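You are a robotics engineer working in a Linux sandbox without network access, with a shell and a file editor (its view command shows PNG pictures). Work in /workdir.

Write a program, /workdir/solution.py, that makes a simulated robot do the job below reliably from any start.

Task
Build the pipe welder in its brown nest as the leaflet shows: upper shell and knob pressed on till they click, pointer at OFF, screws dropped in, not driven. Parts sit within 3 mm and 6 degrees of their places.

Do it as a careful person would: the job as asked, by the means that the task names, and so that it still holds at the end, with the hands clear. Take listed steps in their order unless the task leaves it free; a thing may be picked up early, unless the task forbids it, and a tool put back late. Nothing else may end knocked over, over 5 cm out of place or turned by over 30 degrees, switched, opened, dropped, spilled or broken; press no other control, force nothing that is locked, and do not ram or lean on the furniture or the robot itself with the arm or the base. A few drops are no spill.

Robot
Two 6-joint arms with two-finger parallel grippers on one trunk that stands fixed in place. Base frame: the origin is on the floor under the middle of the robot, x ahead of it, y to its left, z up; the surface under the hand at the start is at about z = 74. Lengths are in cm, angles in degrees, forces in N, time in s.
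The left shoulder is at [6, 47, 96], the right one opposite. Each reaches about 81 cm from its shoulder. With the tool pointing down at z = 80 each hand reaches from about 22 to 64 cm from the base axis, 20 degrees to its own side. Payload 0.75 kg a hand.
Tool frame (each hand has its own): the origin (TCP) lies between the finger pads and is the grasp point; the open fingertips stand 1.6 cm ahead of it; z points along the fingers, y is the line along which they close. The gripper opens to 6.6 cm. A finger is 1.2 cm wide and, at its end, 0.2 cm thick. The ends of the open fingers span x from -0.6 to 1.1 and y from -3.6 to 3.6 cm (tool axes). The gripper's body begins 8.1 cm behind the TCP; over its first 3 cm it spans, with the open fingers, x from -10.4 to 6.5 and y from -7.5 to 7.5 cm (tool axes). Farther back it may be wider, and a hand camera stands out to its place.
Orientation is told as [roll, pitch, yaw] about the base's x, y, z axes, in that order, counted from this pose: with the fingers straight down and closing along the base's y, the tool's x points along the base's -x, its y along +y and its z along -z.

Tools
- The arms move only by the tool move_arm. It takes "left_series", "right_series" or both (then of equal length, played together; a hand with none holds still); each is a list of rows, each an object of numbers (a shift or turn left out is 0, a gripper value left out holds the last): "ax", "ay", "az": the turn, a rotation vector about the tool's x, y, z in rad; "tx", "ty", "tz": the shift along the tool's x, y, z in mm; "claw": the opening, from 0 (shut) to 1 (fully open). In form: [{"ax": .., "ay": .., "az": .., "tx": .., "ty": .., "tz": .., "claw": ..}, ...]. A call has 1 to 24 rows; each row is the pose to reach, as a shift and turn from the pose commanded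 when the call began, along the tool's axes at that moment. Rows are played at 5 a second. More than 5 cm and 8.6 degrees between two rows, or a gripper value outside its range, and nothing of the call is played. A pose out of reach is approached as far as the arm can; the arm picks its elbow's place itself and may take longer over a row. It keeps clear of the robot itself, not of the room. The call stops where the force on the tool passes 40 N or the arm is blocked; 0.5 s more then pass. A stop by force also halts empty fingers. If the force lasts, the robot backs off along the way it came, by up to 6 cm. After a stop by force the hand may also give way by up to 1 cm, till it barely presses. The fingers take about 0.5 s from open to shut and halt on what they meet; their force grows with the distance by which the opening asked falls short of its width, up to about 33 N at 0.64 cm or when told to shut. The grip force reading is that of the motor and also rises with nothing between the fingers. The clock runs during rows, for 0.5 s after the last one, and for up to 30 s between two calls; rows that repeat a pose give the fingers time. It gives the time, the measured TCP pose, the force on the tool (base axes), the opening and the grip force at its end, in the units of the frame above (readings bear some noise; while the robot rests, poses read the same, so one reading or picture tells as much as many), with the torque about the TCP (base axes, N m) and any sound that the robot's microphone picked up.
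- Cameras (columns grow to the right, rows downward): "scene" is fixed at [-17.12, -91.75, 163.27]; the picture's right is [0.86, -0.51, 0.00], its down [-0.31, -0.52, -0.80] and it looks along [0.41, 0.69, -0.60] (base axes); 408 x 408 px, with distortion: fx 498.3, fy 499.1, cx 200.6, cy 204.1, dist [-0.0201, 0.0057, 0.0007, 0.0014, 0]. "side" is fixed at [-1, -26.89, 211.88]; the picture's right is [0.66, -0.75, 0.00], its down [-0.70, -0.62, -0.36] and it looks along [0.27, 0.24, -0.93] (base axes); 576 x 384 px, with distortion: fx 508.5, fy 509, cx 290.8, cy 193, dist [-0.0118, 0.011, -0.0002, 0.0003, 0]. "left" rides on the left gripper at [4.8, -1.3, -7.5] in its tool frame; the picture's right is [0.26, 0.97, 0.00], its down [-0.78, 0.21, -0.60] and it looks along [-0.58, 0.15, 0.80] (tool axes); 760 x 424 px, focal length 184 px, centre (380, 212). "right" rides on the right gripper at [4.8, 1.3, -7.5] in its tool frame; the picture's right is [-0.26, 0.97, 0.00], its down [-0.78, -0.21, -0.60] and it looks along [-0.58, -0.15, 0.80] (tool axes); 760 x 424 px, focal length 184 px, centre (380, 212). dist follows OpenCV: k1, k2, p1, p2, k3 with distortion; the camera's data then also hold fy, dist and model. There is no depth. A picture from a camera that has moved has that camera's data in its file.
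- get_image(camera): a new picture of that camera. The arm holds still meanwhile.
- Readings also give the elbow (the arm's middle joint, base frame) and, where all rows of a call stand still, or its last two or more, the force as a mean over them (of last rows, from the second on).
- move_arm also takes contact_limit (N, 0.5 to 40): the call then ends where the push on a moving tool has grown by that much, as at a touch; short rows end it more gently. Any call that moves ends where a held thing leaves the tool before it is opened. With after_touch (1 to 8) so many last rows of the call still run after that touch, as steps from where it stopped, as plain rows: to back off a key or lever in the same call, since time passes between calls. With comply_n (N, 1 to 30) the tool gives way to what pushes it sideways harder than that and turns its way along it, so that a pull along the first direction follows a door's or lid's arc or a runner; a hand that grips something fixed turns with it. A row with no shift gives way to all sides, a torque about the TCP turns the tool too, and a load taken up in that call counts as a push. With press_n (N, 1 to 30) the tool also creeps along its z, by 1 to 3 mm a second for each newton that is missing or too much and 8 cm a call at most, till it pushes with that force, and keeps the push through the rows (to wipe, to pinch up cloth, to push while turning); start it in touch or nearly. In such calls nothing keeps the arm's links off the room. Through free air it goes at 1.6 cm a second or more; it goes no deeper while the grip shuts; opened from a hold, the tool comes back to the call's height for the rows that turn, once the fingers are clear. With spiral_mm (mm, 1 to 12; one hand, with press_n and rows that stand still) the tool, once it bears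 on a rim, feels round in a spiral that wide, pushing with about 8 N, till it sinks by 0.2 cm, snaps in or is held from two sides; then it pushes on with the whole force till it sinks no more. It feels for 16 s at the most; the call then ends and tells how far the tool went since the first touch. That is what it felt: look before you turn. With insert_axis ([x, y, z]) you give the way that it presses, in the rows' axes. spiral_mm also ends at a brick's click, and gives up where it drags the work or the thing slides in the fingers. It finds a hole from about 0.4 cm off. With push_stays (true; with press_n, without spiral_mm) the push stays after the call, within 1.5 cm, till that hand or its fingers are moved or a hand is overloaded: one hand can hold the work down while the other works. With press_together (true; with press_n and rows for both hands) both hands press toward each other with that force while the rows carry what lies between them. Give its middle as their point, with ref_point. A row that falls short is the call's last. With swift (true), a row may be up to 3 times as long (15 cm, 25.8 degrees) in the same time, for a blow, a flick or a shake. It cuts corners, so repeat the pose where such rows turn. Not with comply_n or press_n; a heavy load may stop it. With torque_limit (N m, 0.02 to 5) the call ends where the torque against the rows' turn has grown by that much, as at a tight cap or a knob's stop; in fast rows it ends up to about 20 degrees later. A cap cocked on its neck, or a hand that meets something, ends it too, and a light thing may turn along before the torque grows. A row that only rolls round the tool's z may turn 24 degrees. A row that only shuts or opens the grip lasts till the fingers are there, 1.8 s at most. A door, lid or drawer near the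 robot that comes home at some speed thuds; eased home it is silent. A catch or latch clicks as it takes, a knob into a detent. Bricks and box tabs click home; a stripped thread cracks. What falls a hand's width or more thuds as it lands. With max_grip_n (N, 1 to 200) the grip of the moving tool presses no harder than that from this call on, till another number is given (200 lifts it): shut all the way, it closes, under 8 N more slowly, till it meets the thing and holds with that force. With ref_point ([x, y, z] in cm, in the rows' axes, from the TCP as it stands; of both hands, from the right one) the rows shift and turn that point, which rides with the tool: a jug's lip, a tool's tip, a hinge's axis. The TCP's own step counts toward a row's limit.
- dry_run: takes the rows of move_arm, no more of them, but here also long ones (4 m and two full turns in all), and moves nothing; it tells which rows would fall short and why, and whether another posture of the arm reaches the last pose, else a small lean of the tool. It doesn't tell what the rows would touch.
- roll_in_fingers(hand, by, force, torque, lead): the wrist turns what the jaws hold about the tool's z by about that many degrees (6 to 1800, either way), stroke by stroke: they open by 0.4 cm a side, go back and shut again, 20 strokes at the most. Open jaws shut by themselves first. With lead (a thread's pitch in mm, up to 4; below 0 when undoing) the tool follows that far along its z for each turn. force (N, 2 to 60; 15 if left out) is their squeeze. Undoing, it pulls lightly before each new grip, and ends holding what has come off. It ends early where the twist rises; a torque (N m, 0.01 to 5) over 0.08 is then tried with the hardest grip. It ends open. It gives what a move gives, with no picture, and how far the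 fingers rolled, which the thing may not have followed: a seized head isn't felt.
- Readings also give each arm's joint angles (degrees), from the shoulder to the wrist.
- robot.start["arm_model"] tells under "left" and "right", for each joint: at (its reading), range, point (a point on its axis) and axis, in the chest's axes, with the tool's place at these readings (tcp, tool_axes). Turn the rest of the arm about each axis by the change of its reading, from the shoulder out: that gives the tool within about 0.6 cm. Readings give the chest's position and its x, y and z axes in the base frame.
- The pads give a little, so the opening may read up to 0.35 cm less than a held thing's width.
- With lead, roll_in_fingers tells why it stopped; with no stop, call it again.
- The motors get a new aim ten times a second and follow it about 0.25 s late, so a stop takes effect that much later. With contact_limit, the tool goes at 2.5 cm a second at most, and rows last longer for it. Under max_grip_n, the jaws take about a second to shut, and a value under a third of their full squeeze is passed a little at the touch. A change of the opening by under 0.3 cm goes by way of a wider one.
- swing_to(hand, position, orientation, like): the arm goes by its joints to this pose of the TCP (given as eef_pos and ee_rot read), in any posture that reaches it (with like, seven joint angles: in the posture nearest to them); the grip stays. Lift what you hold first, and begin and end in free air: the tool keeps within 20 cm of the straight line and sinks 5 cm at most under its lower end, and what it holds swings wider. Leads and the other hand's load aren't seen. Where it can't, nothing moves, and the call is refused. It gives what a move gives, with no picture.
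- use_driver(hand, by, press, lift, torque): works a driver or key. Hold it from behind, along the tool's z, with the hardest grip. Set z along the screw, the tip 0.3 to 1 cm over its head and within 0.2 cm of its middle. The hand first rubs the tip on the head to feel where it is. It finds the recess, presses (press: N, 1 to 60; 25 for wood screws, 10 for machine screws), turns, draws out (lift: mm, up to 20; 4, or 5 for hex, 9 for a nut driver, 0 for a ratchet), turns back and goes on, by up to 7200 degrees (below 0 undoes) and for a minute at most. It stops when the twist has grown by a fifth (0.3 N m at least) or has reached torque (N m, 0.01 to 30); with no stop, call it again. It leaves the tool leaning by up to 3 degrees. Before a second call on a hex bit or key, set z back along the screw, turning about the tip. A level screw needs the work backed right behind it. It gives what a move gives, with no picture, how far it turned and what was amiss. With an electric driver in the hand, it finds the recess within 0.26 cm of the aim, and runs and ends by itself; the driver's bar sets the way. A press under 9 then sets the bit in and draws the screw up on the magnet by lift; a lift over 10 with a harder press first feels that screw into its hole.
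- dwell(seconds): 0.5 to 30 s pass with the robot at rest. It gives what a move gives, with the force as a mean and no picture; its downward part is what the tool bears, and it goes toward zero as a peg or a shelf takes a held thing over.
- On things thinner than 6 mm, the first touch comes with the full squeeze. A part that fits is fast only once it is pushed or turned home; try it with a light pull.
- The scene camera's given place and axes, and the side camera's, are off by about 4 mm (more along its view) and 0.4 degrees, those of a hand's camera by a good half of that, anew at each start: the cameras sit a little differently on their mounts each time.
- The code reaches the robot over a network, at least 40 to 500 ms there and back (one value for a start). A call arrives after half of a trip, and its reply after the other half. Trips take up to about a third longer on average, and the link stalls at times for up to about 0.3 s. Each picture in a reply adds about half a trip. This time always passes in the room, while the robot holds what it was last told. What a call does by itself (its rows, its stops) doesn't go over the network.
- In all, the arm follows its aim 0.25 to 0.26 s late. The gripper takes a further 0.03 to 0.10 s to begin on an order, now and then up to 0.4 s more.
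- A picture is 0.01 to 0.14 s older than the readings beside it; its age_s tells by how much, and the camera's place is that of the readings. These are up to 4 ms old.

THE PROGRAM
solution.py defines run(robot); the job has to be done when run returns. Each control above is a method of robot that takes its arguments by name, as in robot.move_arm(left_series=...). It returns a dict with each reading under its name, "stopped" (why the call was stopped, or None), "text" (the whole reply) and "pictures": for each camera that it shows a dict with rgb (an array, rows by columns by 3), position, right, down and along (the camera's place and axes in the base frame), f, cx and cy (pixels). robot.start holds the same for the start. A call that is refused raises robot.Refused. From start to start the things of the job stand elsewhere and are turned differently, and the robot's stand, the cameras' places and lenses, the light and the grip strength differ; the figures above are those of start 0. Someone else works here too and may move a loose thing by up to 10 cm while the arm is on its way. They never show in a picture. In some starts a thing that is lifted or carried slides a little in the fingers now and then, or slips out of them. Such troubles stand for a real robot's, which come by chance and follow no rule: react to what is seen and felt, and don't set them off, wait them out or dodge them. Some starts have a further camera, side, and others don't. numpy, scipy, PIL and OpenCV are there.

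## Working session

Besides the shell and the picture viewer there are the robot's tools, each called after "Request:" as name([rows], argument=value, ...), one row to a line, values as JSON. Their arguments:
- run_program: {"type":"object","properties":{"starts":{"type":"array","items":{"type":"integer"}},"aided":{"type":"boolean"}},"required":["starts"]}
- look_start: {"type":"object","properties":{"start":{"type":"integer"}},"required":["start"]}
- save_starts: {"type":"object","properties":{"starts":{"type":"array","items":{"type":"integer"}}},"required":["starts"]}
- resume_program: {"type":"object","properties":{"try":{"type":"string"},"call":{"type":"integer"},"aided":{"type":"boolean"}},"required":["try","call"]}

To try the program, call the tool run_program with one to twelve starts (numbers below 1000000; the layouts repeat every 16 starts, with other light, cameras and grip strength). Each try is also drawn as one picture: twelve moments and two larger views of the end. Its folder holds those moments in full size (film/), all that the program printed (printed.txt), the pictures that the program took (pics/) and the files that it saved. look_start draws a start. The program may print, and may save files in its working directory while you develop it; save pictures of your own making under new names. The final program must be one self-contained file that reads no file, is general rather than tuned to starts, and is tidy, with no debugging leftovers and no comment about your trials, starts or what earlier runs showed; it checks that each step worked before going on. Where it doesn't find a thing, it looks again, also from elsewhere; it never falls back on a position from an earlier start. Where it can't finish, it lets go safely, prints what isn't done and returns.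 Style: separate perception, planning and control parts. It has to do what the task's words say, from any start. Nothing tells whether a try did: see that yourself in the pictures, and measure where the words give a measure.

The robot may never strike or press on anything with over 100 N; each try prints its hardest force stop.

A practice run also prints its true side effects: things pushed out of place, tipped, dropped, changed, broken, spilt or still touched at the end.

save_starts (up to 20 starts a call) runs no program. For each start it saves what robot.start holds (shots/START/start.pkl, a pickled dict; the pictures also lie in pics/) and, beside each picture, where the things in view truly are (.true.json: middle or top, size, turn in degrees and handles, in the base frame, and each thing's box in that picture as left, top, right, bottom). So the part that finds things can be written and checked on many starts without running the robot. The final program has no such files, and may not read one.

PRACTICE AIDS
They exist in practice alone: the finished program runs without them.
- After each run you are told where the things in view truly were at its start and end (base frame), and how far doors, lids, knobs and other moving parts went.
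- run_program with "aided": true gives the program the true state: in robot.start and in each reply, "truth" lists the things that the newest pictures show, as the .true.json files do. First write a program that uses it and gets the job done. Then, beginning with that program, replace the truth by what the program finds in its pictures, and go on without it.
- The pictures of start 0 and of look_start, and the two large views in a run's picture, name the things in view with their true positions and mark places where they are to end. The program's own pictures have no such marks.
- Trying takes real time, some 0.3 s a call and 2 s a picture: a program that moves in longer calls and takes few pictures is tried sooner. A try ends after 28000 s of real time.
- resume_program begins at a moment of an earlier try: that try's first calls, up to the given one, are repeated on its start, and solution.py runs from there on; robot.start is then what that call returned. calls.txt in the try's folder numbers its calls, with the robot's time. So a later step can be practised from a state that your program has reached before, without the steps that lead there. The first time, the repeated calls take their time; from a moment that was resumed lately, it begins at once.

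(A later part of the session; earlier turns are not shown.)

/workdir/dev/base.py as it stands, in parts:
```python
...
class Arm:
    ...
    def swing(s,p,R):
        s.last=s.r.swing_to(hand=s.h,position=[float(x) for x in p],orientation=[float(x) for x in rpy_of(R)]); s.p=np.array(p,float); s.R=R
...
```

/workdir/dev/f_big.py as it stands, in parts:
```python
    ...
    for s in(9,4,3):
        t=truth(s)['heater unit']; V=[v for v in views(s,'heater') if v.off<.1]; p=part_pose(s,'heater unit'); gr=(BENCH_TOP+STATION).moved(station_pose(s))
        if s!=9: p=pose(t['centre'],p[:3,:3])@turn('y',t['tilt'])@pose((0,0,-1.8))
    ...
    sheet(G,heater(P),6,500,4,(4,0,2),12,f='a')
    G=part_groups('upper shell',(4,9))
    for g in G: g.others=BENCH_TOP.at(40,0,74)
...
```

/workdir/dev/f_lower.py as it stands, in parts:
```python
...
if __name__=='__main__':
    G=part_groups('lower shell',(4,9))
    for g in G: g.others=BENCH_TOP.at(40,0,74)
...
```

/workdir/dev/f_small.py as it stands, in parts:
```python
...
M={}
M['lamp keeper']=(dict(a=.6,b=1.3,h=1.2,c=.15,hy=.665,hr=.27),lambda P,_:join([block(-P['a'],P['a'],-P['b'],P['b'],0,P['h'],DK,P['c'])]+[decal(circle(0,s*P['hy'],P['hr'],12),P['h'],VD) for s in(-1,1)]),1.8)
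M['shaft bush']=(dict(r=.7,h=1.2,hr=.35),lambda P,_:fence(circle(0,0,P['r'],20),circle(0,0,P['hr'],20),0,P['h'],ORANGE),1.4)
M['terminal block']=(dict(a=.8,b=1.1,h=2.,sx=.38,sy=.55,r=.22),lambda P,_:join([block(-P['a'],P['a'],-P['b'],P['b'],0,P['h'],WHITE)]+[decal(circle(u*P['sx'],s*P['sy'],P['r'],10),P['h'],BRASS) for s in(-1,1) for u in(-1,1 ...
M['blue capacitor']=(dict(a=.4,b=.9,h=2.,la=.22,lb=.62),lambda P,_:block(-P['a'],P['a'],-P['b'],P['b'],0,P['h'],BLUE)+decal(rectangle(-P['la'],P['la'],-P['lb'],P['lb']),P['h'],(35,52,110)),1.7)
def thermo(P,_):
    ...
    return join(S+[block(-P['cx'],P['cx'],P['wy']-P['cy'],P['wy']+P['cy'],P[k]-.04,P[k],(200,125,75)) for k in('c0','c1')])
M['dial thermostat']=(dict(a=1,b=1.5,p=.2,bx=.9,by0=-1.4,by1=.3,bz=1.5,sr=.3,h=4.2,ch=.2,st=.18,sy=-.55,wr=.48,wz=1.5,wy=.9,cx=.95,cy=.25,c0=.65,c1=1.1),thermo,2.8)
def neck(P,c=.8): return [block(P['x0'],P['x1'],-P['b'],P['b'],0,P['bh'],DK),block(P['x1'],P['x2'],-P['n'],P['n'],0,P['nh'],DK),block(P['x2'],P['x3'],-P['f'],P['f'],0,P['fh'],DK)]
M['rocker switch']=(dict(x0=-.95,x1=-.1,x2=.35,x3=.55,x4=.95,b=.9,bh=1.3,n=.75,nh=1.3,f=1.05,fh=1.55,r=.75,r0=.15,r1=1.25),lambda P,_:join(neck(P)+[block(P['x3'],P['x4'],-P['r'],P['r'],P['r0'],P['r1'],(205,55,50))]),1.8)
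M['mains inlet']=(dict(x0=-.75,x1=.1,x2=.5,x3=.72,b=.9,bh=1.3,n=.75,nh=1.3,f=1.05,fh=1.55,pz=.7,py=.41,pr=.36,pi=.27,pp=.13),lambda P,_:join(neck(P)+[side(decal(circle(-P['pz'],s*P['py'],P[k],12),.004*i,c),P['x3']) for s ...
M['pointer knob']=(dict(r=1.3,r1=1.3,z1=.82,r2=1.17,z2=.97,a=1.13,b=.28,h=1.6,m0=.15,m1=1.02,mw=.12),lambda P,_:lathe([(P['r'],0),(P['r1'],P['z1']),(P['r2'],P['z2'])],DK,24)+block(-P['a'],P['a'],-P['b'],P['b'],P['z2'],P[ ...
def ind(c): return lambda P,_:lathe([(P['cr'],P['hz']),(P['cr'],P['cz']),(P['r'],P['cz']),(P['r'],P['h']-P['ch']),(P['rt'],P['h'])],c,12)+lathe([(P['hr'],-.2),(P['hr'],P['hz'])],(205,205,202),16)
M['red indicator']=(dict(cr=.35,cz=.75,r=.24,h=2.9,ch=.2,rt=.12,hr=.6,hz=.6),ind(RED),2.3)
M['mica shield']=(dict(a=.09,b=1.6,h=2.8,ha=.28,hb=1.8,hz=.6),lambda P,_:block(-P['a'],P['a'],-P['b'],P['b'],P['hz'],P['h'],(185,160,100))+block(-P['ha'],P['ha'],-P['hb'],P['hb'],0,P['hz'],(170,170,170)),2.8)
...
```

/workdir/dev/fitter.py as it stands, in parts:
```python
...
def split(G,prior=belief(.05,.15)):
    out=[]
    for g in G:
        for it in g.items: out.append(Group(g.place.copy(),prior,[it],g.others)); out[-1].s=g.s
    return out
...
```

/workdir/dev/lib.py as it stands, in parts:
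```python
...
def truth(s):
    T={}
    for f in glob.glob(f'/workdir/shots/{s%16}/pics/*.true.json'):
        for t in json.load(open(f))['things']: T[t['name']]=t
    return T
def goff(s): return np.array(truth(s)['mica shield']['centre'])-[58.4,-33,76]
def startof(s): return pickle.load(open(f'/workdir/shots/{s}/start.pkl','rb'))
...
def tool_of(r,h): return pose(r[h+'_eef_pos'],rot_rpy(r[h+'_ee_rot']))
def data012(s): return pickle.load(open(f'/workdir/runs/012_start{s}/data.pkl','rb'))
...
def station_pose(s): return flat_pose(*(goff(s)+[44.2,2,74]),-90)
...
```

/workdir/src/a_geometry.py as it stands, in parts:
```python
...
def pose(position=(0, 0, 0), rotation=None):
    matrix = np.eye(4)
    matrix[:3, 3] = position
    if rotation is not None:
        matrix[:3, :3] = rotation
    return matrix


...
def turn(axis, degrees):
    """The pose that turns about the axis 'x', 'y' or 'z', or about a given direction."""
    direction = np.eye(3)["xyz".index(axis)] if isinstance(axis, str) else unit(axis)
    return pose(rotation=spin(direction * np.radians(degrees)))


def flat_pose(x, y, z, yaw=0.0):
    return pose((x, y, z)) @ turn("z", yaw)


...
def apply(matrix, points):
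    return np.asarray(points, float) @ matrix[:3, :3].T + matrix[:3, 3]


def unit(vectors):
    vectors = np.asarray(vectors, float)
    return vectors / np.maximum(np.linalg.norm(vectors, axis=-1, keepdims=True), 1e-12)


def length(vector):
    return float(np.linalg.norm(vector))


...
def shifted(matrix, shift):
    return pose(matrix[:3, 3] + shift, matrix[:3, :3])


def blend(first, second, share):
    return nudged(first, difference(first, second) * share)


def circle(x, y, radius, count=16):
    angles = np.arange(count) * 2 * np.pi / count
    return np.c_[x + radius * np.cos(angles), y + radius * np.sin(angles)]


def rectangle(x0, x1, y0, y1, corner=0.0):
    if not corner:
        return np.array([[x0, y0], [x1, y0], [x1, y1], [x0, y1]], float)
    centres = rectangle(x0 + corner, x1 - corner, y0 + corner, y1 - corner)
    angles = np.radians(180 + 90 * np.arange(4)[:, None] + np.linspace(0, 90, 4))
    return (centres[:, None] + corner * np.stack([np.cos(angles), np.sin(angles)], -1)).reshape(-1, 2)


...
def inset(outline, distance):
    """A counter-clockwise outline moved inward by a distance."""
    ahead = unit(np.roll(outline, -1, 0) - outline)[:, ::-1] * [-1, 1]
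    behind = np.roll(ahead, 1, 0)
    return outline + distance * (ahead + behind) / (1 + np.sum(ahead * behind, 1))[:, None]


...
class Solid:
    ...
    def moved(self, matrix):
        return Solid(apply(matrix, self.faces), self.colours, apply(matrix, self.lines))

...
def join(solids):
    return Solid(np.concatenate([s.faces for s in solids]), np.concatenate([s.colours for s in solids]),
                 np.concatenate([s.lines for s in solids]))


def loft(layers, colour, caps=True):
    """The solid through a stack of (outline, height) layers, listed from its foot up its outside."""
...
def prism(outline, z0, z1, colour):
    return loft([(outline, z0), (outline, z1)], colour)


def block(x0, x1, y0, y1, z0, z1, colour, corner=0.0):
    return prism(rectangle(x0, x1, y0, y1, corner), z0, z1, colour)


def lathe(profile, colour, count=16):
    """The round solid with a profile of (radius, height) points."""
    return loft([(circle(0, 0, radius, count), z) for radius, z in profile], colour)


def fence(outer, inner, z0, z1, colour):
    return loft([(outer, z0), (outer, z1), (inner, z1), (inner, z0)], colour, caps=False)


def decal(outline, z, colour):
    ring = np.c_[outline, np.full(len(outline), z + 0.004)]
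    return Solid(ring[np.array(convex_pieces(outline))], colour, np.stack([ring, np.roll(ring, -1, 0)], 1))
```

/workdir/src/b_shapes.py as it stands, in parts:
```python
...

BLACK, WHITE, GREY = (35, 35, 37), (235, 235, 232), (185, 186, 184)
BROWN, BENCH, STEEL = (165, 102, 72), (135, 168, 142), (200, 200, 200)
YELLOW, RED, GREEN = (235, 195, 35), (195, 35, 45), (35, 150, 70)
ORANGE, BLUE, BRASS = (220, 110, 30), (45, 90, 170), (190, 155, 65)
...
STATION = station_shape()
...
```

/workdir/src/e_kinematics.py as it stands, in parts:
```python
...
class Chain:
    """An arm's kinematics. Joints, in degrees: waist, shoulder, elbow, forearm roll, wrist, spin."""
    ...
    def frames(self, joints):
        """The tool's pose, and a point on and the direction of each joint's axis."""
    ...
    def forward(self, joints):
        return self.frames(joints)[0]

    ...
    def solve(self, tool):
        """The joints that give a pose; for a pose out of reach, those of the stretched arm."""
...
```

View /workdir/v/a.png

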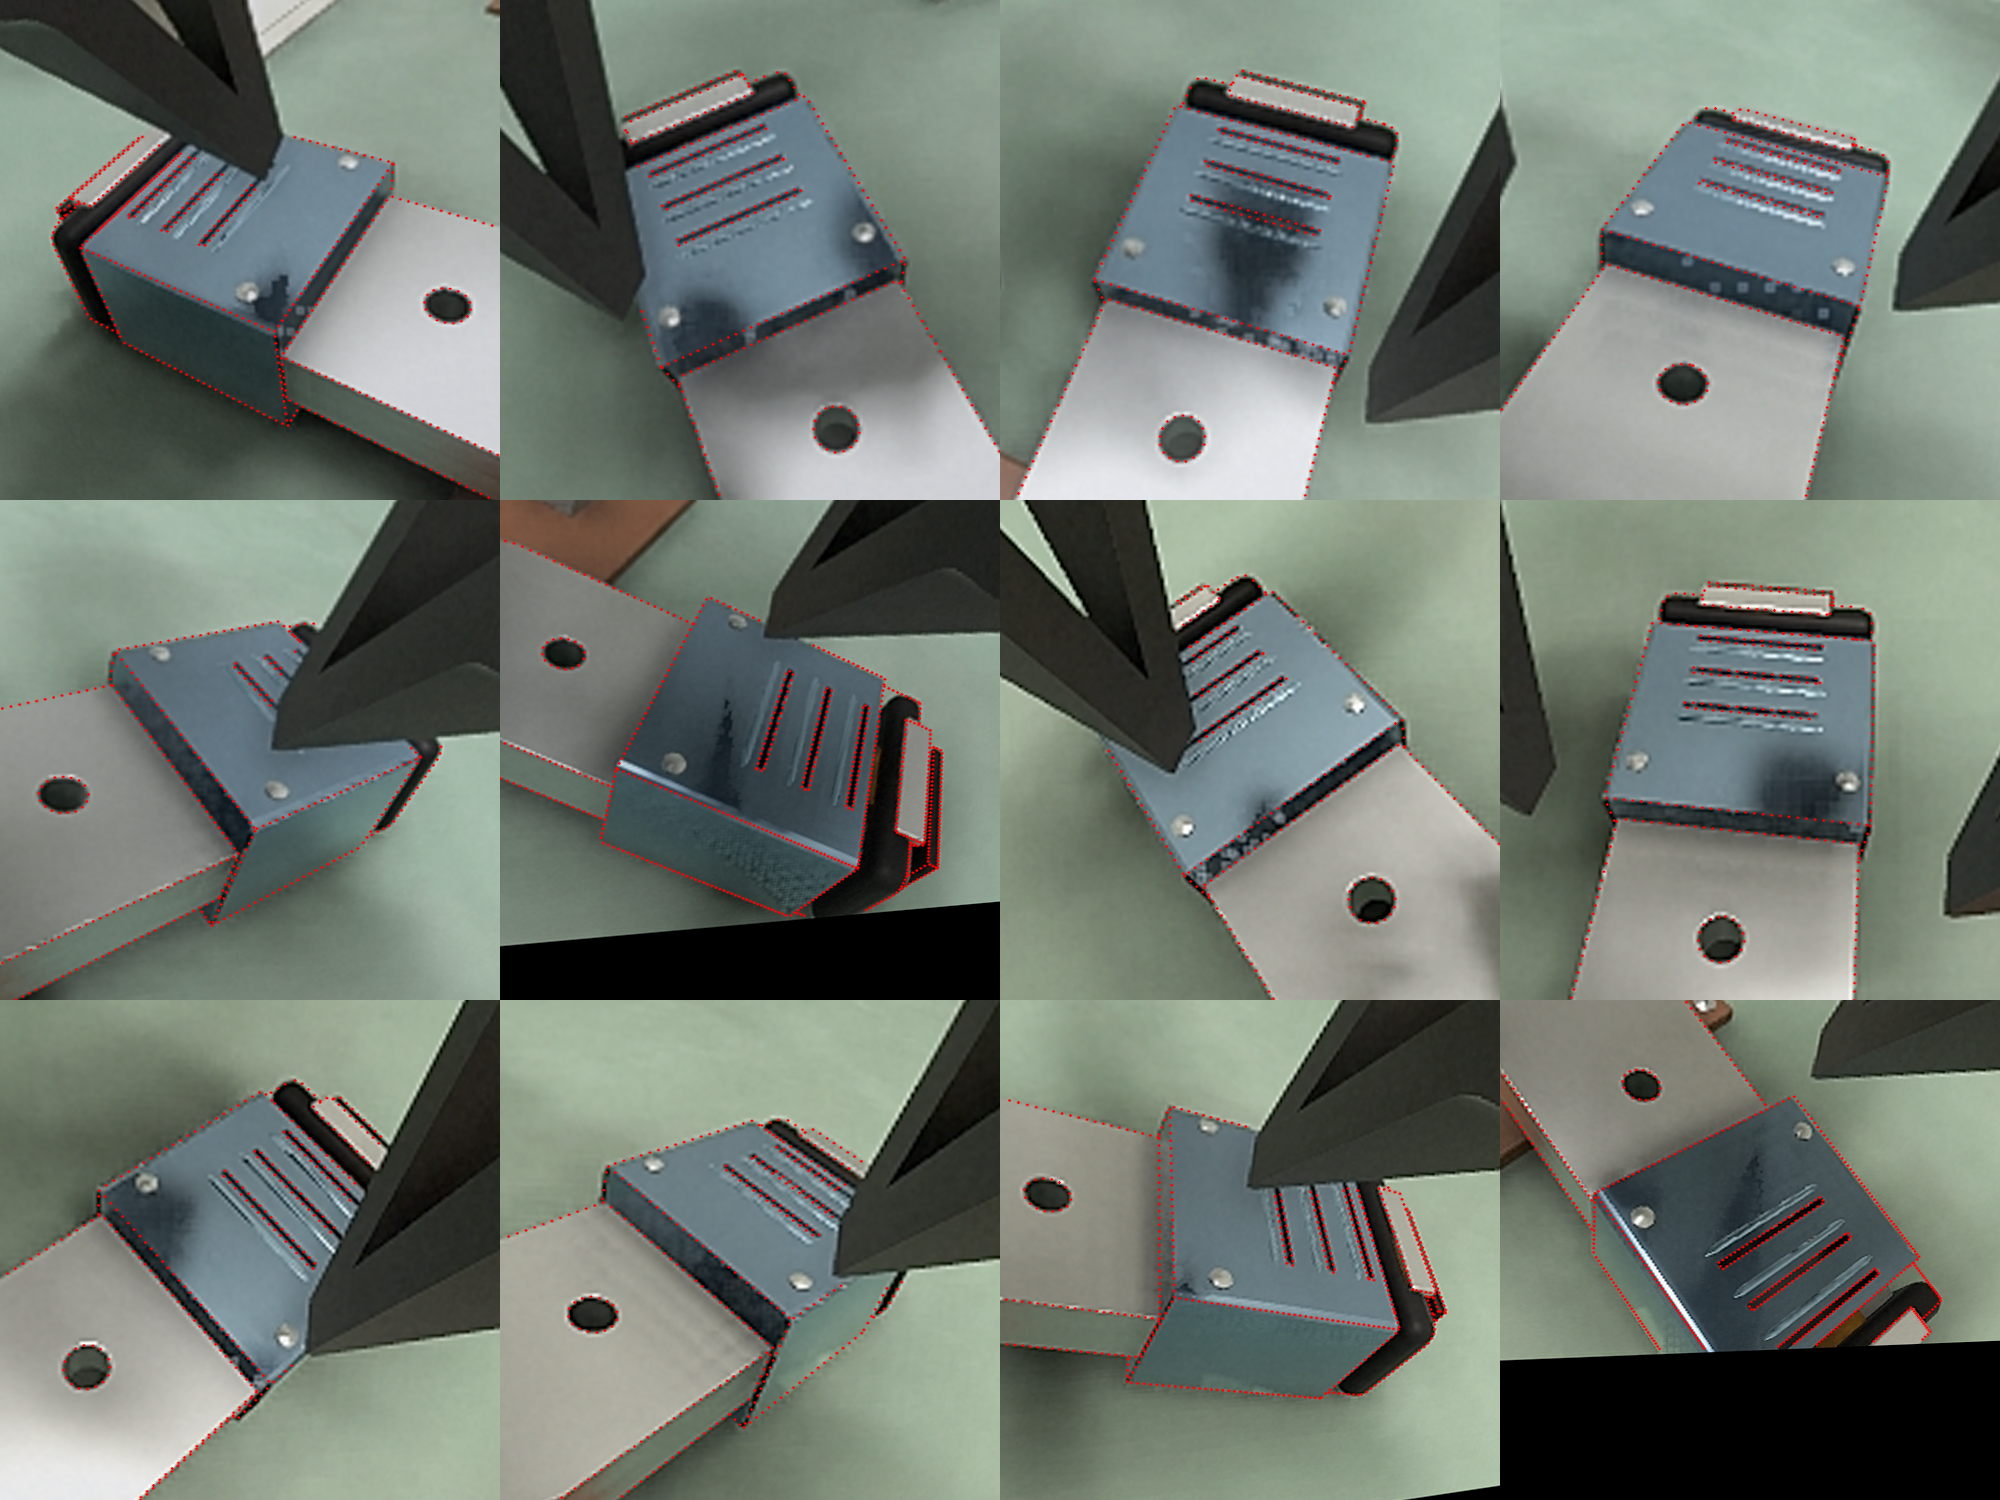

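View /workdir/v/b.png

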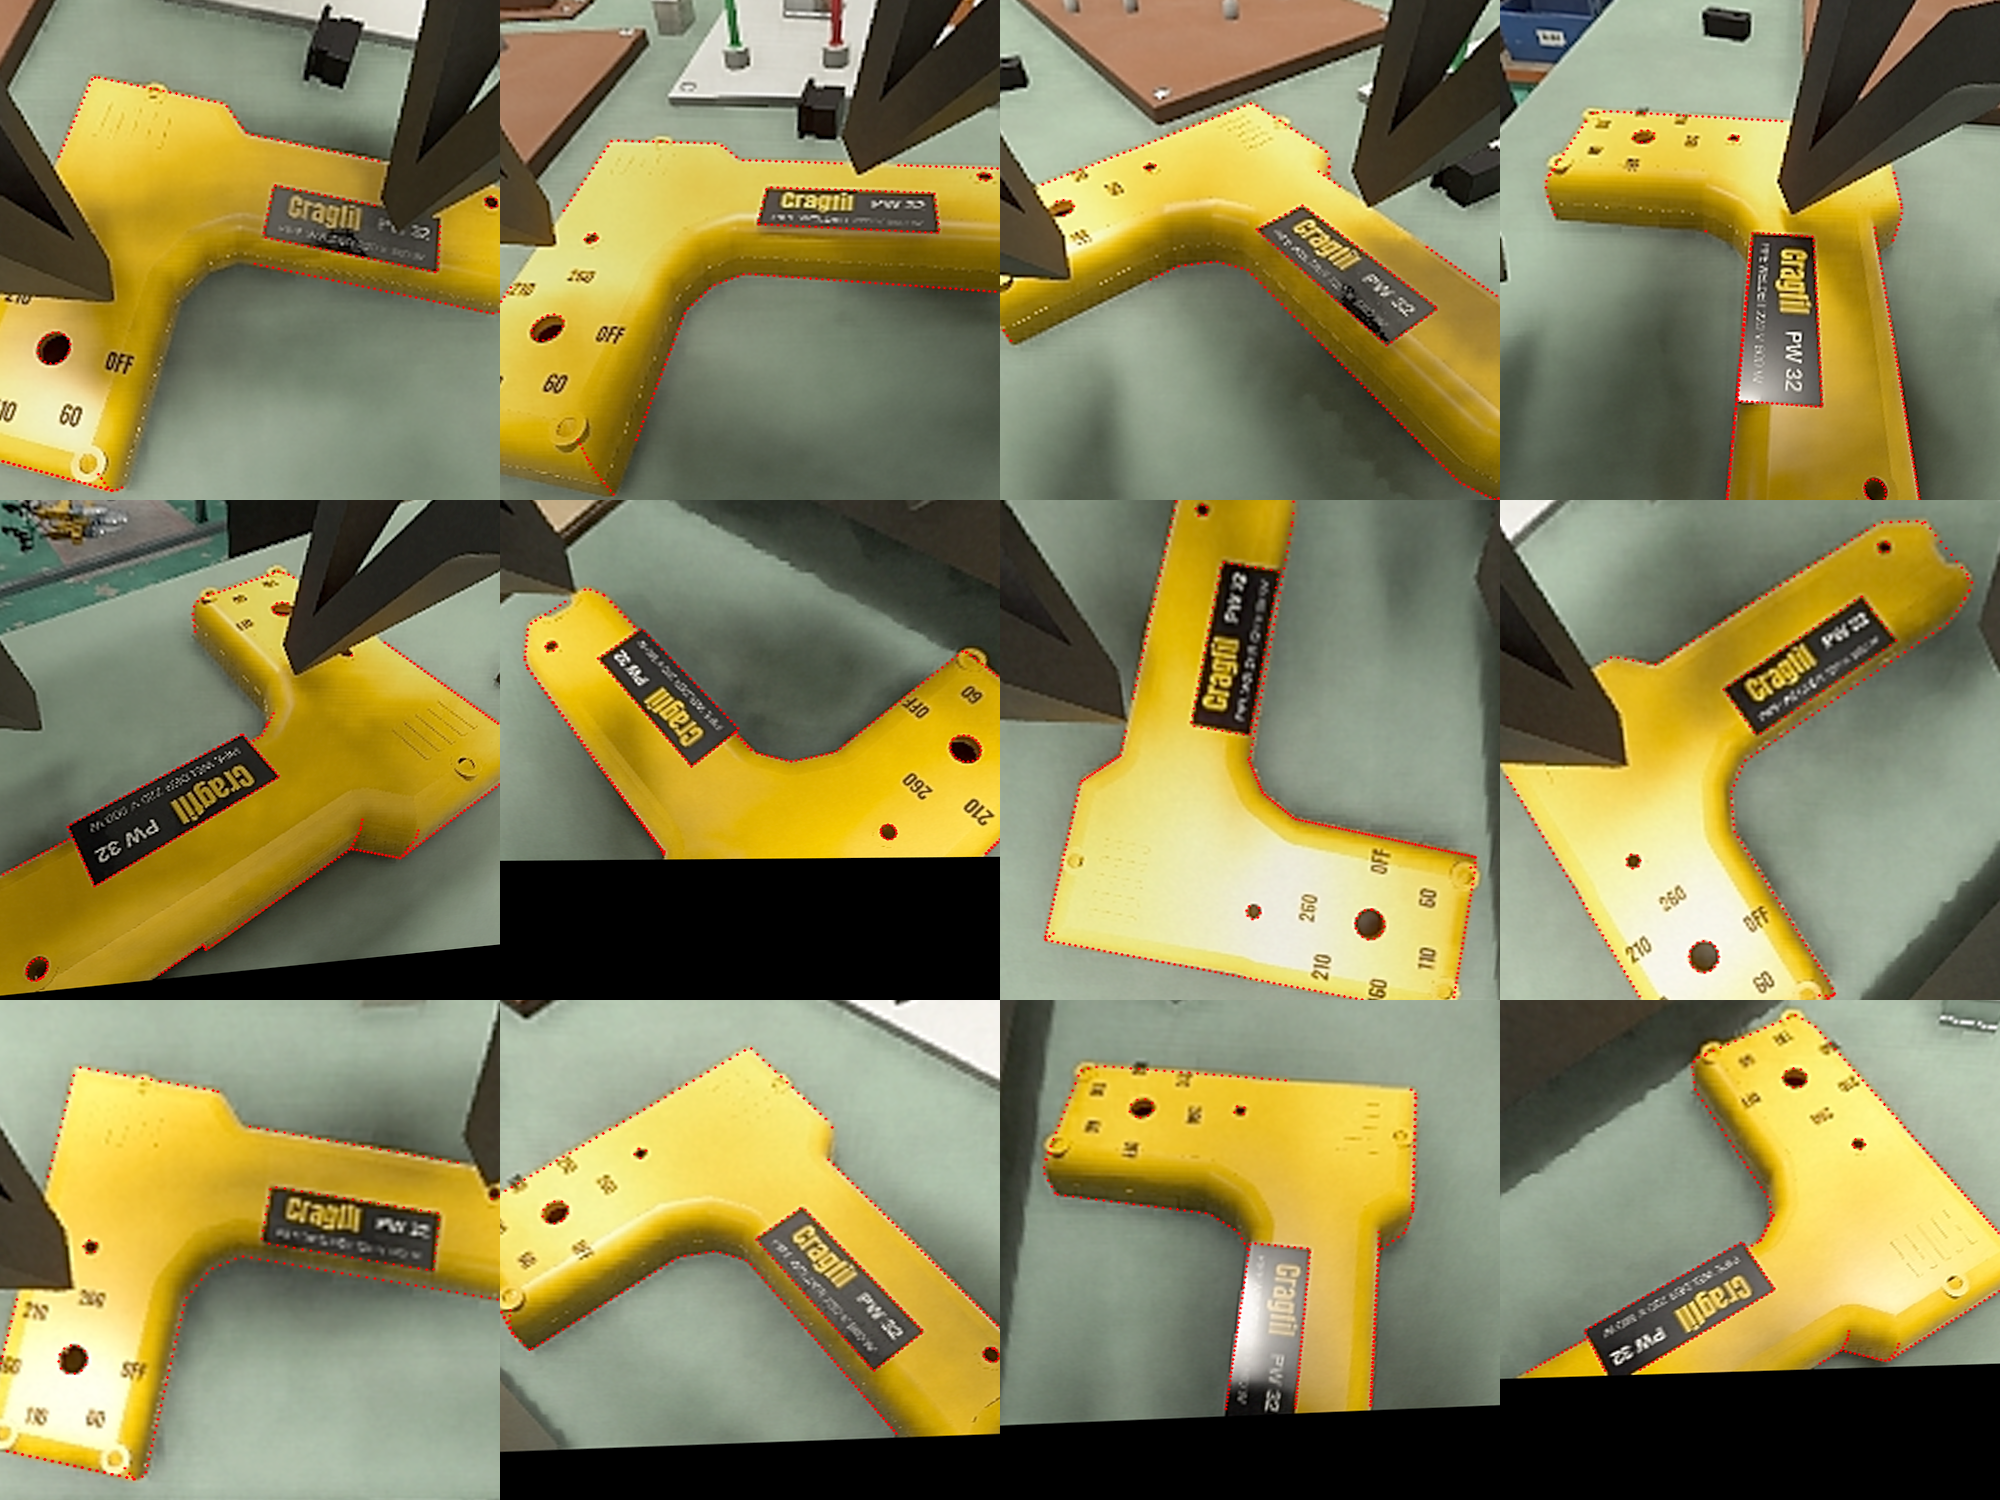

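```bash
cd /workdir; cat >> src/b_shapes.py <<'E'

SHELL_EDGE = np.array([(-7.04, 5.55), (-7.04, -4.62), (-6.64, -5.39), (-2.78, -5.51), (-2.65, -0.56), (-2.1, 0.45),
                       (-1.24, 0.98), (6.29, 0.97), (6.94, 1.25), (6.97, 3.66), (5.82, 4.42), (-1.8, 4.55),
                       (-2.64, 5.47)])
NOTCHES = {0: (1, 4.11, 1.51), 8: (1, 1.69, 3.28), 10: (0, 4.15, 2.56)}
SCREW_HOLES = [(-4.73, 4.91), (-5.16, 0.17), (-6.23, -4.82), (-3.37, -4.95), (5.225, 3.45)]
SHELL_HEIGHT, FLOOR = 1.9, 0.25


def shell_wall(layers, notch_z):
    """A shell's wall through (inset, height) layers; its notches reach from the rim to notch_z."""
    points, notched = [], []
    for number, (start, end) in enumerate(zip(SHELL_EDGE, np.roll(SHELL_EDGE, -1, 0))):
        points.append(start)
        notched.append([False])
        if number in NOTCHES:
            axis, *marks = NOTCHES[number]
            points += [start + (end - start) * (mark - start[axis]) / (end[axis] - start[axis]) for mark in marks]
            notched += [[False, True], [True, False]]
    repeats, cut = [len(marks) for marks in notched], np.concatenate(notched)
    return loft([(np.repeat(inset(np.array(points), depth), repeats, 0), np.where(cut & rim, notch_z, z))
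                 for depth, z, rim in layers], YELLOW, caps=False)


def lower_shell_shape():
    top, hole = 1.89, (70, 45, 15)
    wall = shell_wall([(0.83, 0, False), (0.25, 0.25, False), (0, 0.83, False), (0, top, True), (0.24, top, True),
                       (0.24, 0.83, False), (0.42, 0.42, False), (0.83, FLOOR, False)], 1.2)
    boss = lathe([(0.365, FLOOR), (0.365, 1.86)], YELLOW, 12) + decal(circle(0, 0, 0.085, 6), 1.86, hole)
    sockets = [join([lathe([(0.485, FLOOR), (0.485, 0.79)], YELLOW), decal(circle(0, 0, 0.485), 0.79, colour),
                     decal(circle(0, 0, 0.3, 12), 0.794, YELLOW), decal(circle(0, 0, 0.24, 12), 0.798, hole)]
                    ).at(-3.92, y) for y, colour in ((2.15, RED), (3.48, GREEN))]
    pockets = [fence(rectangle(*box), inset(rectangle(*box), 0.14), FLOOR, z, YELLOW) for box, z in (
        ((-6.13, -3.78, -3.95, -0.6), 1.09), ((-1.62, 0.34, 1.42, 3.98), 1.0), ((0.62, 1.78, 1.62, 3.78), 1.0))]
    ribs = [block(2.46, 4.24, 3.34, 3.64, FLOOR, 1.2, YELLOW), block(5.84, 6.14, 1.6, 3.39, FLOOR, 1.2, YELLOW)]
    post = prism(np.array([(-0.395, -1.84), (0.395, -1.84), (0.395, -1.1), (0.14, -1.1), (0.14, -1.63),
                           (-0.14, -1.63), (-0.14, -1.1), (-0.395, -1.1)]), FLOOR, 1.49, YELLOW)
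    posts = [post.moved(flat_pose(-5.98, 2.81, 0, yaw)) for yaw in (0, 180)]
    return join([wall, decal(inset(SHELL_EDGE, 0.83), FLOOR - 0.004, YELLOW)] + sockets + pockets + ribs + posts
                + [boss.at(x, y) for x, y in SCREW_HOLES])


def upper_shell_shape():
    top, radius, hole = 1.93, 0.79, (60, 35, 12)
    rounding = [(inset(SHELL_EDGE, radius * (1 - np.cos(angle))), top - radius * (1 - np.sin(angle)))
                for angle in np.radians([0, 30, 60, 90])]
    return join([shell_wall([(0, 0, True), (0, top - radius, False)], 0.62), loft(rounding, YELLOW, caps=False),
                 decal(inset(SHELL_EDGE, radius), top - 0.004, YELLOW),
                 decal(rectangle(-0.72, 3.86, 1.05, 2.63), top + 0.01, (70, 68, 70)),
                 decal(circle(-4.955, -2.78, 0.37, 12), top, hole)]
                + [decal(circle(*SCREW_HOLES[number], 0.185, 10), top, hole) for number in (1, 4)])


def heater_shape():
    half = [(1.6, 2.59), (-3.22, 2.59), (-8.0, 1.29), (-8.49, 0.69)]
    flange = prism(rectangle(-3.48, -0.05, -2.68, 2.68, 0.44), 6.48, 7.53, DARK).moved(turn("y", 90))
    return join([prism(np.array(half + [(x, -y) for x, y in half[::-1]]), 1.0, 2.56, STEEL), flange,
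                 block(1.6, 6.48, -2.69, 2.69, 0, 3.48, (95, 130, 160)),
                 block(7.17, 7.84, -1.59, 1.59, 3.36, 3.51, STEEL),
                 block(7.53, 8.28, -1.2, 1.2, 1.1, 2.6, DARK), block(8.28, 8.53, -1.66, 1.66, 0.6, 2.99, DARK)]
                + [decal(circle(x, 0, 0.453, 12), 2.56, (70, 70, 65)) for x in (-7.31, -4.11, -0.72)]
                + [decal(rectangle(x - 0.076, x + 0.076, -1.48, 1.48), 3.48, (50, 55, 60)) for x in (4.1, 5.1, 6.1)])


def thermostat_shape():
    return join([block(-0.99, 0.99, -1.48, 1.48, 0, 0.26, STEEL), block(-0.95, 0.95, -1.43, 0.25, 0.26, 1.45, STEEL),
                 lathe([(0.3, 1.45), (0.3, 4.03), (0.2, 4.2)], BRASS, 12).at(0, -0.49),
                 lathe([(0.51, 0.26), (0.51, 1.39)], WHITE, 12).at(0, 0.915)]
                + [block(-0.92, 0.92, 0.66, 1.17, z - 0.04, z, (200, 125, 75)) for z in (0.68, 1.08)])


def necked_shape(back):
    """The body, neck and flange that the rocker switch and the mains inlet share."""
    return join([block(0, 0.85, -0.94, 0.94, 0, 1.29, DARK), block(0.85, 1.25, -0.757, 0.757, 0, 1.29, DARK),
                 block(1.25, 1.48, -1.036, 1.036, 0, 1.5, DARK)]).at(back)


def inlet_shape():
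    rings = [decal(circle(-0.7, y, radius, 12), 0.75 + 0.004 * layer, colour).moved(turn("y", 90))
             for y in (-0.404, 0.404)
             for layer, (radius, colour) in enumerate([(0.358, (130, 130, 130)), (0.248, DARK), (0.117, BRASS)])]
    return join([necked_shape(-0.73)] + rings)


def indicator_shape(colour):
    return lathe([(0.12, 0), (0.21, 0.17), (0.21, 0.55), (0.333, 0.55), (0.333, 0.73), (0.21, 0.73), (0.21, 2.72),
                  (0.12, 2.89)], colour, 12)


SHAPES = {
    "lower shell": lower_shell_shape(),
    "red indicator": indicator_shape(RED),
    "green indicator": indicator_shape(GREEN),
    "lamp keeper": join([block(-0.6, 0.6, -1.3, 1.3, 0, 1.19, DARK, 0.21)]
                        + [decal(circle(0, y, 0.267, 12), 1.19, (12, 12, 12)) for y in (-0.67, 0.67)]),
    "mica shield": block(-0.094, 0.094, -1.58, 1.58, 0, 2.79, (185, 160, 100)),
    "dial thermostat": thermostat_shape(),
    "shaft bush": fence(circle(0, 0, 0.7, 20), circle(0, 0, 0.335, 20), 0, 1.19, ORANGE),
    "terminal block": join([block(-0.786, 0.786, -1.09, 1.09, 0, 1.98, WHITE)]
                           + [decal(circle(x, y, 0.234, 10), 1.98, BRASS) for x in (-0.4, 0.4) for y in (-0.55, 0.55)]),
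    "blue capacitor": block(-0.38, 0.38, -0.88, 0.88, 0, 1.96, BLUE)
    + decal(rectangle(-0.2, 0.2, -0.61, 0.61), 1.96, (35, 52, 110)),
    "rocker switch": necked_shape(-0.9) + block(0.58, 0.92, -0.74, 0.74, 0.05, 1.24, (205, 55, 50)),
    "mains inlet": inlet_shape(),
    "heater unit": heater_shape(),
    "upper shell": upper_shell_shape(),
    "pointer knob": join([lathe([(1.3, 0), (1.3, 0.86), (1.22, 1.0)], DARK, 24),
                          block(-1.125, 1.125, -0.282, 0.282, 1.0, 1.6, DARK),
                          decal(rectangle(0.22, 1.1, -0.108, 0.108), 1.6, WHITE)]),
    "screw": lathe([(0.15, 0), (0.15, 2.5), (0.275, 2.5), (0.275, 2.62), (0.17, 2.72)], STEEL, 10),
}
E
python - <<'E'
s=open('/workdir/src/b_shapes.py').read()
s=s.replace('BLACK, WHITE, GREY = (35, 35, 37), (235, 235, 232), (185, 186, 184)','BLACK, DARK, WHITE, GREY = (35, 35, 37), (52, 50, 52), (235, 235, 232), (185, 186, 184)')
open('/workdir/src/b_shapes.py','w').write(s)
E
cd dev; python - <<'E'
from lib import *
print({k:len(v.faces) for k,v in SHAPES.items()},len(STATION.faces))
seat={'lower shell':(8.2,2.7),'red indicator':(4.3,2.15),'lamp keeper':(4.3,2.8),'mica shield':(2.27,2.8),'dial thermostat':(3.3,-2.3),'shaft bush':(3.3,-2.8),'terminal block':(7.6,2.7),'blue capacitor':(9.4,2.7),'rocker switch':(11.6,4.2),'mains inlet':(14.8,2.5),'heater unit':(-4,2.8),'upper shell':(8.2,2.7),'pointer knob':(3.3,-2.8)}
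print('        '+' '.join('%-13s'%k[:12] for k in seat))
for s in range(16):
    T=truth(s); S=station_pose(s); o='%2d %s'%(s,goff(s)[:2].round().astype(int)); o=o.ljust(13)
    d=lambda p:'%2.0f/%2.0f'%(length(np.array(p[:2])-[6,47]),length(np.array(p[:2])-[6,-47]))
    for k,p in seat.items(): o+=(d(T[k]['centre']) if k in T else '  ?  ').replace('/','/')+'>'+d(apply(S,[*p,0]))+' '
    print(o,'scr',d(apply(S,[-7,13.5,0])),d(apply(S,[0,13.5,0])),d(apply(S,[7,13.5,0])))
E
```

```text
{'lower shell': 473, 'red indicator': 94, 'green indicator': 94, 'lamp keeper': 40, 'mica shield': 6, 'dial thermostat': 80, 'shaft bush': 60, 'terminal block': 22, 'blue capacitor': 7, 'rocker switch': 24, 'mains inlet': 48, 'heater unit': 86, 'upper shell': 84, 'pointer knob': 77, 'screw': 48} 333
        lower shell   red indicato  lamp keeper   mica shield   dial thermos  shaft bush    terminal blo  blue capacit  rocker switc  mains inlet   heater unit   upper shell   pointer knob 
 0 [0 0]     29/86>67/58 84/47>64/60 61/43>64/61 96/54>63/62 78/59>60/58 83/42>60/58 97/60>67/58 90/30>68/57 74/45>71/57 80/65>72/53 55/87>58/67 81/34>67/58 97/47>60/58  scr 64/76 69/71 73/67
 1 [-5 -5]   32/80>68/51 86/40>65/53 88/28>65/54 97/48>63/55 76/65>62/51 83/48>61/51 61/41>68/51 100/53>69/50 98/61>72/49 87/48>74/46 52/77>58/60 76/31>68/51 91/41>61/51  scr 63/69 68/64 74/60
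 2 [-5 -5]   27/85>68/51 86/40>65/53 100/58>65/54 97/48>63/55 88/48>62/51 76/38>61/51 84/57>68/51 63/62>69/50 82/38>72/49 101/63>74/46 53/71>58/60 84/26>68/51 94/43>61/51  scr 63/69 68/64 74/60
 3 [-5  5]   28/84>60/58 77/45>57/61 52/48>57/61 89/51>56/63 81/48>53/59 58/68>53/59 75/65>60/59 82/34>61/57 90/64>64/57 74/60>65/53 46/87>51/68 69/37>60/58 84/43>53/59  scr 57/77 61/71 66/66
 4 [ 0 -5]   34/81>71/54   ?  >68/57 64/44>68/57 100/53>66/59 90/51>64/54 96/47>64/54 84/54>71/55 99/62>72/54 105/71>75/53 86/41>77/50 51/91>62/63 83/32>71/54 96/35>64/54  scr 67/73 72/68 77/64
 5 [ 0 -5]   35/78>71/54 89/45>68/57 67/39>68/57 100/53>66/59 62/45>64/54 90/53>64/54 85/50>71/55 95/49>72/54 95/31>75/53 93/45>77/50 51/83>62/63 83/31>71/54 104/49>64/54  scr 67/73 72/68 77/64
 6 [-5 -5]   26/93>68/51 86/40>65/53 79/53>65/54 97/48>63/55 83/58>62/51 95/59>61/51 86/44>68/51 72/31>69/50 80/44>72/49 98/56>74/46 52/90>58/60 83/26>68/51 95/27>61/51  scr 63/69 68/64 74/60
 7 [0 0]     29/85>67/58 84/47>64/60 66/41>64/61 96/54>63/62 80/62>60/58 103/62>60/58 96/48>67/58 91/47>68/57 61/43>71/57 93/55>72/53 50/97>58/67 80/34>67/58 90/40>60/58  scr 64/76 69/71 73/67
 8 [ -5 -15] 29/83>77/44 96/37>73/46 79/26>74/47 106/47>72/48 103/33>70/44 110/57>70/43 96/58>77/45 87/50>78/44 98/52>81/44 70/33>83/41 44/69>67/52 93/23>77/44 108/42>70/43  scr 71/62 76/58 82/54
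 9 [-10 -10] 31/73>70/44 89/33>67/46 99/52>67/47 99/43>65/48 75/26>64/44 105/47>64/44 95/28>70/44 95/40>71/43 88/38>74/42 79/46>76/39 47/77>60/53 89/19>70/44 100/29>64/44  scr 64/62 69/57 75/53
10 [0 0]     28/91>67/58 84/47>64/60 81/66>64/61 96/54>63/62 84/53>60/58 90/62>60/58 96/46>67/58 100/50>68/57 105/62>71/57 58/48>72/53 55/85>58/67 81/33>67/58 88/44>60/58  scr 64/76 69/71 73/67
11 [ -5 -10] 34/75>73/47 91/38>69/50 108/52>69/50 102/48>68/51 57/46>66/47 80/53>66/47 98/52>72/48 99/33>74/47 83/56>76/46 81/30>78/43 49/72>62/56 91/25>73/47 93/33>66/47  scr 67/66 72/61 78/57
12 [  0 -10] 41/72>75/51 93/43>72/53 88/61>72/54 104/53>70/55 76/33>68/51 102/32>68/50 74/70>75/52 72/37>76/50 53/53>79/50 90/55>81/47 55/82>65/59 92/32>75/51 102/47>68/50  scr 71/69 75/65 81/61
13 [-5  5]   25/93>60/58 77/45>57/61 94/52>57/61 89/51>56/63 85/29>53/59 84/59>53/59 87/61>60/59 69/50>61/57 93/59>64/57 91/55>65/53 45/86>51/68 73/32>60/58 84/38>53/59  scr 57/77 61/71 66/66
14 [-5 -5]   31/82>68/51   ?  >65/53 65/36>65/54 97/48>63/55 100/38>62/51 84/38>61/51 85/56>68/51 79/56>69/50 65/40>72/49 70/31>74/46 46/86>58/60 86/27>68/51 101/47>61/51  scr 63/69 68/64 74/60
15 [0 0]     33/80>67/58 84/47>64/60 100/62>64/61 96/54>63/62 77/61>60/58 88/58>60/58 96/66>67/58 49/56>68/57 56/51>71/57 66/38>72/53 52/90>58/67 83/33>67/58 92/45>60/58  scr 64/76 69/71 73/67
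```

```bash
cd /workdir
cat solution.py; cd dev; python - <<'E'
from lib import *
d=data012(0); print(len(d),[type(x) for x in d]); print([ (x[0],x[1],len(x)) for x in d[1]][:30]); print(d[1][-1][4:] )
E
```

```text
import sys; sys.path.insert(0,'/workdir/dev')
from lib import *
from base import Arm as A0
def run(robot):
    s=int(os.getcwd().split('start')[-1]); g=goff(s); rng=np.random.default_rng(s)
    A={h:A0(robot,h) for h in ('left','right')}; C={h:Chain(robot.start['arm_model'][h],robot.start['chest position']) for h in A}
    park={'left':flat_pose(28,45,100,-5)@DOWN,'right':flat_pose(28,-45,100,5)@DOWN}
    for h in A: A[h].swing(park[h][:3,3],park[h][:3,:3])
    shots=[]
    def goto(h,T,claw):
        a=A[h]; c=C[h]; q0=c.solve(pose(a.p,a.R)); q1=c.solve(T); n=int(max(1,np.ceil(abs(q1-q0).max()/4.),np.ceil(length(T[:3,3]-a.p)/3),np.ceil(angle_between(T,pose(a.p,a.R))/6)))
        P=[c.forward(q0+(q1-q0)*k/n) for k in range(1,n+1)]; P=[(p[:3,3],p[:3,:3],claw) for p in P]; P+=P[-1:]*3
        for i in range(0,len(P),24): a.play(P[i:i+24])
        return q0,q1
    def shot(tag,h,T,claw):
        q0,q1=goto(h,T,claw); r=A[h].pic()
        shots.append((tag,h,r['pictures'][h],{k:v for k,v in A[h].last.items() if k not in('pictures','truth')},q0,q1))
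    for h,pts in (('right',[(31,-29),(43,-29),(55,-29),(68,-29),(68,-7),(55,-5),(43,-4),(31,-4)]),('left',[(31,38),(45,38),(58,32),(58,12),(45,18),(31,16)])):
        c=C[h]
        for x,y in pts:
            P=g+[x,y,74.5]; az=c.bearing(P)
            for pitch in range(0,60,3):
                R=turn('z',az*.5)@DOWN; R=turn('z',az)@turn('y',-pitch)@turn('z',-az)@R
                T=shifted(R,P-apply(R,[4.8-25*np.sin(np.radians(8)),0,-7.5+25*np.cos(np.radians(8))]))
                if c.reaches(T,2): break
            shot('survey',h,T,1.)
        k=0
        while k<10:
            P=g+[rng.uniform(34,52),rng.uniform(-25,5) if h=='right' else rng.uniform(-5,28),rng.uniform(84,88)]; az=c.bearing(P)
            T=pose(P)@turn('z',az)@turn('y',-rng.uniform(-12,30))@turn('x',rng.uniform(-12,12))@turn('z',rng.uniform(-120,120))@DOWN
            if c.reaches(T,1.5) and abs(c.solve(T)[5]-c.solve(pose(A[h].p,A[h].R))[5])<110: shot('cal',h,T,[0,.15,.3,.5,.75][k%5]); k+=1
        goto(h,park[h],1.)
    pickle.dump((robot.start['arm_model'],shots),open('data.pkl','wb'))
2 [<class 'dict'>, <class 'list'>]
[('survey', 'right', 6), ('survey', 'right', 6), ('survey', 'right', 6), ('survey', 'right', 6), ('survey', 'right', 6), ('survey', 'right', 6), ('survey', 'right', 6), ('survey', 'right', 6), ('cal', 'right', 6), ('cal', 'right', 6), ('cal', 'right', 6), ('cal', 'right', 6), ('cal', 'right', 6), ('cal', 'right', 6), ('cal', 'right', 6), ('cal', 'right', 6), ('cal', 'right', 6), ('cal', 'right', 6), ('survey', 'left', 6), ('survey', 'left', 6), ('survey', 'left', 6), ('survey', 'left', 6), ('survey', 'left', 6), ('survey', 'left', 6), ('cal', 'left', 6), ('cal', 'left', 6), ('cal', 'left', 6), ('cal', 'left', 6), ('cal', 'left', 6), ('cal', 'left', 6)]
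(array([-47.013,  27.652,  96.626, -17.945,  39.425,  43.55 ]), array([-43.734,  35.504,  75.693,  14.767,  50.281,  76.085]))
```

```bash
cd /workdir/dev; cat > f_fric.py <<'E'
from lib import *
import matplotlib; matplotlib.use('Agg')
E
python -c "import matplotlib" ; cat > f_fric.py <<'E'
from lib import *
def levers(c,q):
    T,P,A=c.frames(q); pts=np.array([P[2],P[3],T[:3,3],T[:3,3]+10*T[:3,0]])
    M=np.einsum('jk,jpk->jp',A,np.cross(pts[None]-P[:,None],[0,0,-1.]))
    M[2:,0]=0; M[3:,1]=0; M[:,3]-=M[:,2]; return M
R=[]
for s in(0,1,4,6,8,10,12,13):
    m,sh=data012(s)
    for tag,h,p,r,q0,q1 in sh:
        c=Chain(m[h],[0,0,96]); q=c.solve(tool_of(r,h)); R.append((s,h=='left',q-q1,q1-q0,levers(c,q)))
for j in range(6):
    D=[(s,l,e[j],np.sign(d[j]),M[j]) for s,l,e,d,M in R if abs(d[j])>3]
    e=np.array([x[2] for x in D]); sg=np.array([x[3] for x in D]); M=np.array([x[4] for x in D])/50
    w=np.linalg.lstsq(np.c_[M,-sg],e,rcond=None)[0]; g=M@w[:4]
    for it in range(3):
        X=np.c_[M,-sg,-sg*abs(g)]; w=np.linalg.lstsq(X,e,rcond=None)[0]; g=M@w[:4]
    r=e-X@w; print(j,len(e),w,'rms',r.std().round(3))
    o=[]
    for k in sorted({x[:2] for x in D}):
        i=np.array([x[:2]==k for x in D]); Y=np.c_[g[i],-sg[i]*(w[4]+w[5]*abs(g[i]))]; a=np.linalg.lstsq(Y,e[i],rcond=None)[0]; o.append([*a,(e[i]-Y@a).std()])
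    print(np.round(o,2).T)
E
python f_fric.py
```

```text
0 223 [0.    0.    0.    0.    0.057 0.   ] rms 0.154
[[ 0.    0.    0.    0.    0.    0.    0.    0.    0.    0.    0.    0.    0.    0.    0.    0.  ]
 [ 1.42  0.72  0.4   0.38  0.05  2.07  0.83  2.19  2.21  1.65  0.27  1.01 -0.3   1.82 -0.54  2.57]
 [ 0.11  0.1   0.1   0.1   0.17  0.1   0.19  0.16  0.14  0.14  0.12  0.19  0.09  0.12  0.13  0.13]]
1 238 [ 0.385  0.657  0.326 -0.139  0.298  0.443] rms 0.183
[[0.97 0.98 1.   0.99 1.04 1.01 1.01 1.02 1.09 1.   0.97 0.94 0.9  1.1  0.93 1.05]
 [1.01 1.04 0.98 1.06 1.07 0.98 1.01 0.97 1.02 1.   1.1  0.84 0.96 1.01 0.96 0.98]
 [0.22 0.11 0.15 0.16 0.28 0.15 0.2  0.12 0.14 0.17 0.16 0.14 0.18 0.16 0.14 0.15]]
2 243 [ 0.     0.709  0.142  0.046  0.777 -0.906] rms 0.294
[[1.18 0.92 0.97 1.02 0.81 1.05 0.83 1.05 0.82 1.03 1.36 0.9  1.18 0.52 1.26 0.92]
 [0.99 1.01 0.84 1.06 1.28 1.02 0.66 0.78 0.83 1.19 1.34 0.78 0.9  0.95 1.28 1.14]
 [0.35 0.26 0.22 0.19 0.42 0.26 0.25 0.24 0.24 0.34 0.29 0.24 0.26 0.28 0.18 0.2 ]]
3 134 [ 0.     0.     1.15  -0.141  0.103  0.437] rms 0.181
[[ 1.94 -1.09 -0.29  1.99 -0.14  2.85  2.14  1.29  2.69 -0.04  2.45  0.65 -0.7  -0.81  1.73  0.08]
 [ 1.02  2.35  1.05  0.37  1.29 -0.2   1.67  0.02  0.56  2.29  0.18  0.9   1.27  1.67  0.68  1.41]
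 [ 0.15  0.18  0.2   0.15  0.1   0.11  0.12  0.15  0.06  0.18  0.16  0.21  0.14  0.05  0.19  0.2 ]]
4 249 [ 0.     0.     0.383 -0.169  0.167  0.841] rms 0.261
[[ 0.67  2.06  1.03  3.69  2.9   3.88  1.65 -0.21  1.55 -1.03 -1.23  0.3   0.49  2.85  0.8  -2.05]
 [ 0.93  1.1   1.23  0.86  1.3   1.26  0.66  0.7   1.01  1.05  0.94  0.82  1.55  0.84  0.82  1.12]
 [ 0.28  0.25  0.25  0.17  0.28  0.42  0.21  0.2   0.19  0.19  0.19  0.21  0.27  0.3   0.18  0.16]]
5 231 [ 0.    -0.     0.    -1.534  0.145  0.751] rms 0.229
[[ 1.51  2.36  0.39 -0.1  -0.88 -1.33  2.84  0.44  0.8   0.81  1.6  -1.2   2.93  1.18  1.5  -0.18]
 [ 0.97  1.07  1.15  0.86  0.6   0.86  1.53  1.5   0.73  0.99  0.85  1.6   0.43  1.1   0.89  1.15]
 [ 0.16  0.23  0.19  0.19  0.19  0.16  0.24  0.21  0.23  0.25  0.2   0.25  0.14  0.24  0.24  0.18]]Traceback (most recent call last):
  File "<string>", line 1, in <module>
    import matplotlib
ModuleNotFoundError: No module named 'matplotlib'
```

```bash
cd /workdir; cat > solution.py <<'E'
import sys; sys.path.insert(0,'/workdir/dev')
from lib import *
from base import Arm as A0
def run(robot):
    s=int(os.getcwd().split('start')[-1]); h='right'; a=A0(robot,h); c=Chain(robot.start['arm_model'][h],robot.start['chest position'])
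    T=flat_pose(44,-10,88,0)@DOWN; a.swing(T[:3,3],T[:3,:3]); q0=c.solve(T); log=[]
    def play(tag,Ts):
        r=a.play([(p[:3,3],p[:3,:3],None) for p in Ts]); log.append((tag,c.solve(Ts[-1]),c.solve(tool_of(r,h)),Ts[-1],tool_of(r,h),r[h+'_joint angles'],r['clock']))
    def line(A,B,n,ease=1): return [blend(A,B,1-(1-k/n)**ease) for k in range(1,n+1)]
    cur=lambda:pose(a.p,a.R)
    if s%2==0:
      for wig in(0,1):
        for j,sg in((0,1),(1,1),(2,1),(4,-1),(3,1)):
            d=np.eye(6)[j]*sg; W=c.forward(q0-4*d); play('w',line(cur(),W,4)); play('j%d w%d'%(j,wig),[c.forward(q0-4*d*(1-k/8)**2) for k in range(1,9)]+[T])
            for k in range(1,15):
                P=c.forward(q0+d*.04*k); play('j%d w%d'%(j,wig),[P@turn('z',2),P,P] if wig else [P,P])
    else:
      rad=unit(np.r_[T[:2,3]-c.shoulder[:2],0]); tan=np.cross(UP,rad)
      for name,d in(('tan',tan),('down',-UP),('downin',unit(-UP-.3*rad)),('out',rad)):
        W=shifted(T,-3*d); play('w',line(cur(),W,4)); play(name,line(W,T,8,2)+[T])
        for k in range(1,21): P=shifted(T,d*.03*k); play(name,[P,P])
      W=shifted(T,4*UP+1.2*rad-1.2*tan)
      for n,e in((4,1),(8,2),(16,2)):
        for k in range(5): play('w',line(cur(),W,3)); play('rep%d'%n,line(W,T,n,e))
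      for k in range(12): P=shifted(T,np.random.default_rng(k).uniform(-.3,.3,3)); play('w',line(cur(),W,3)); play('rnd',line(W,P,8,2)); play('rnd2',[P,P])
    pickle.dump(log,open('log.pkl','wb'))
E
```

```text
(no output)
```

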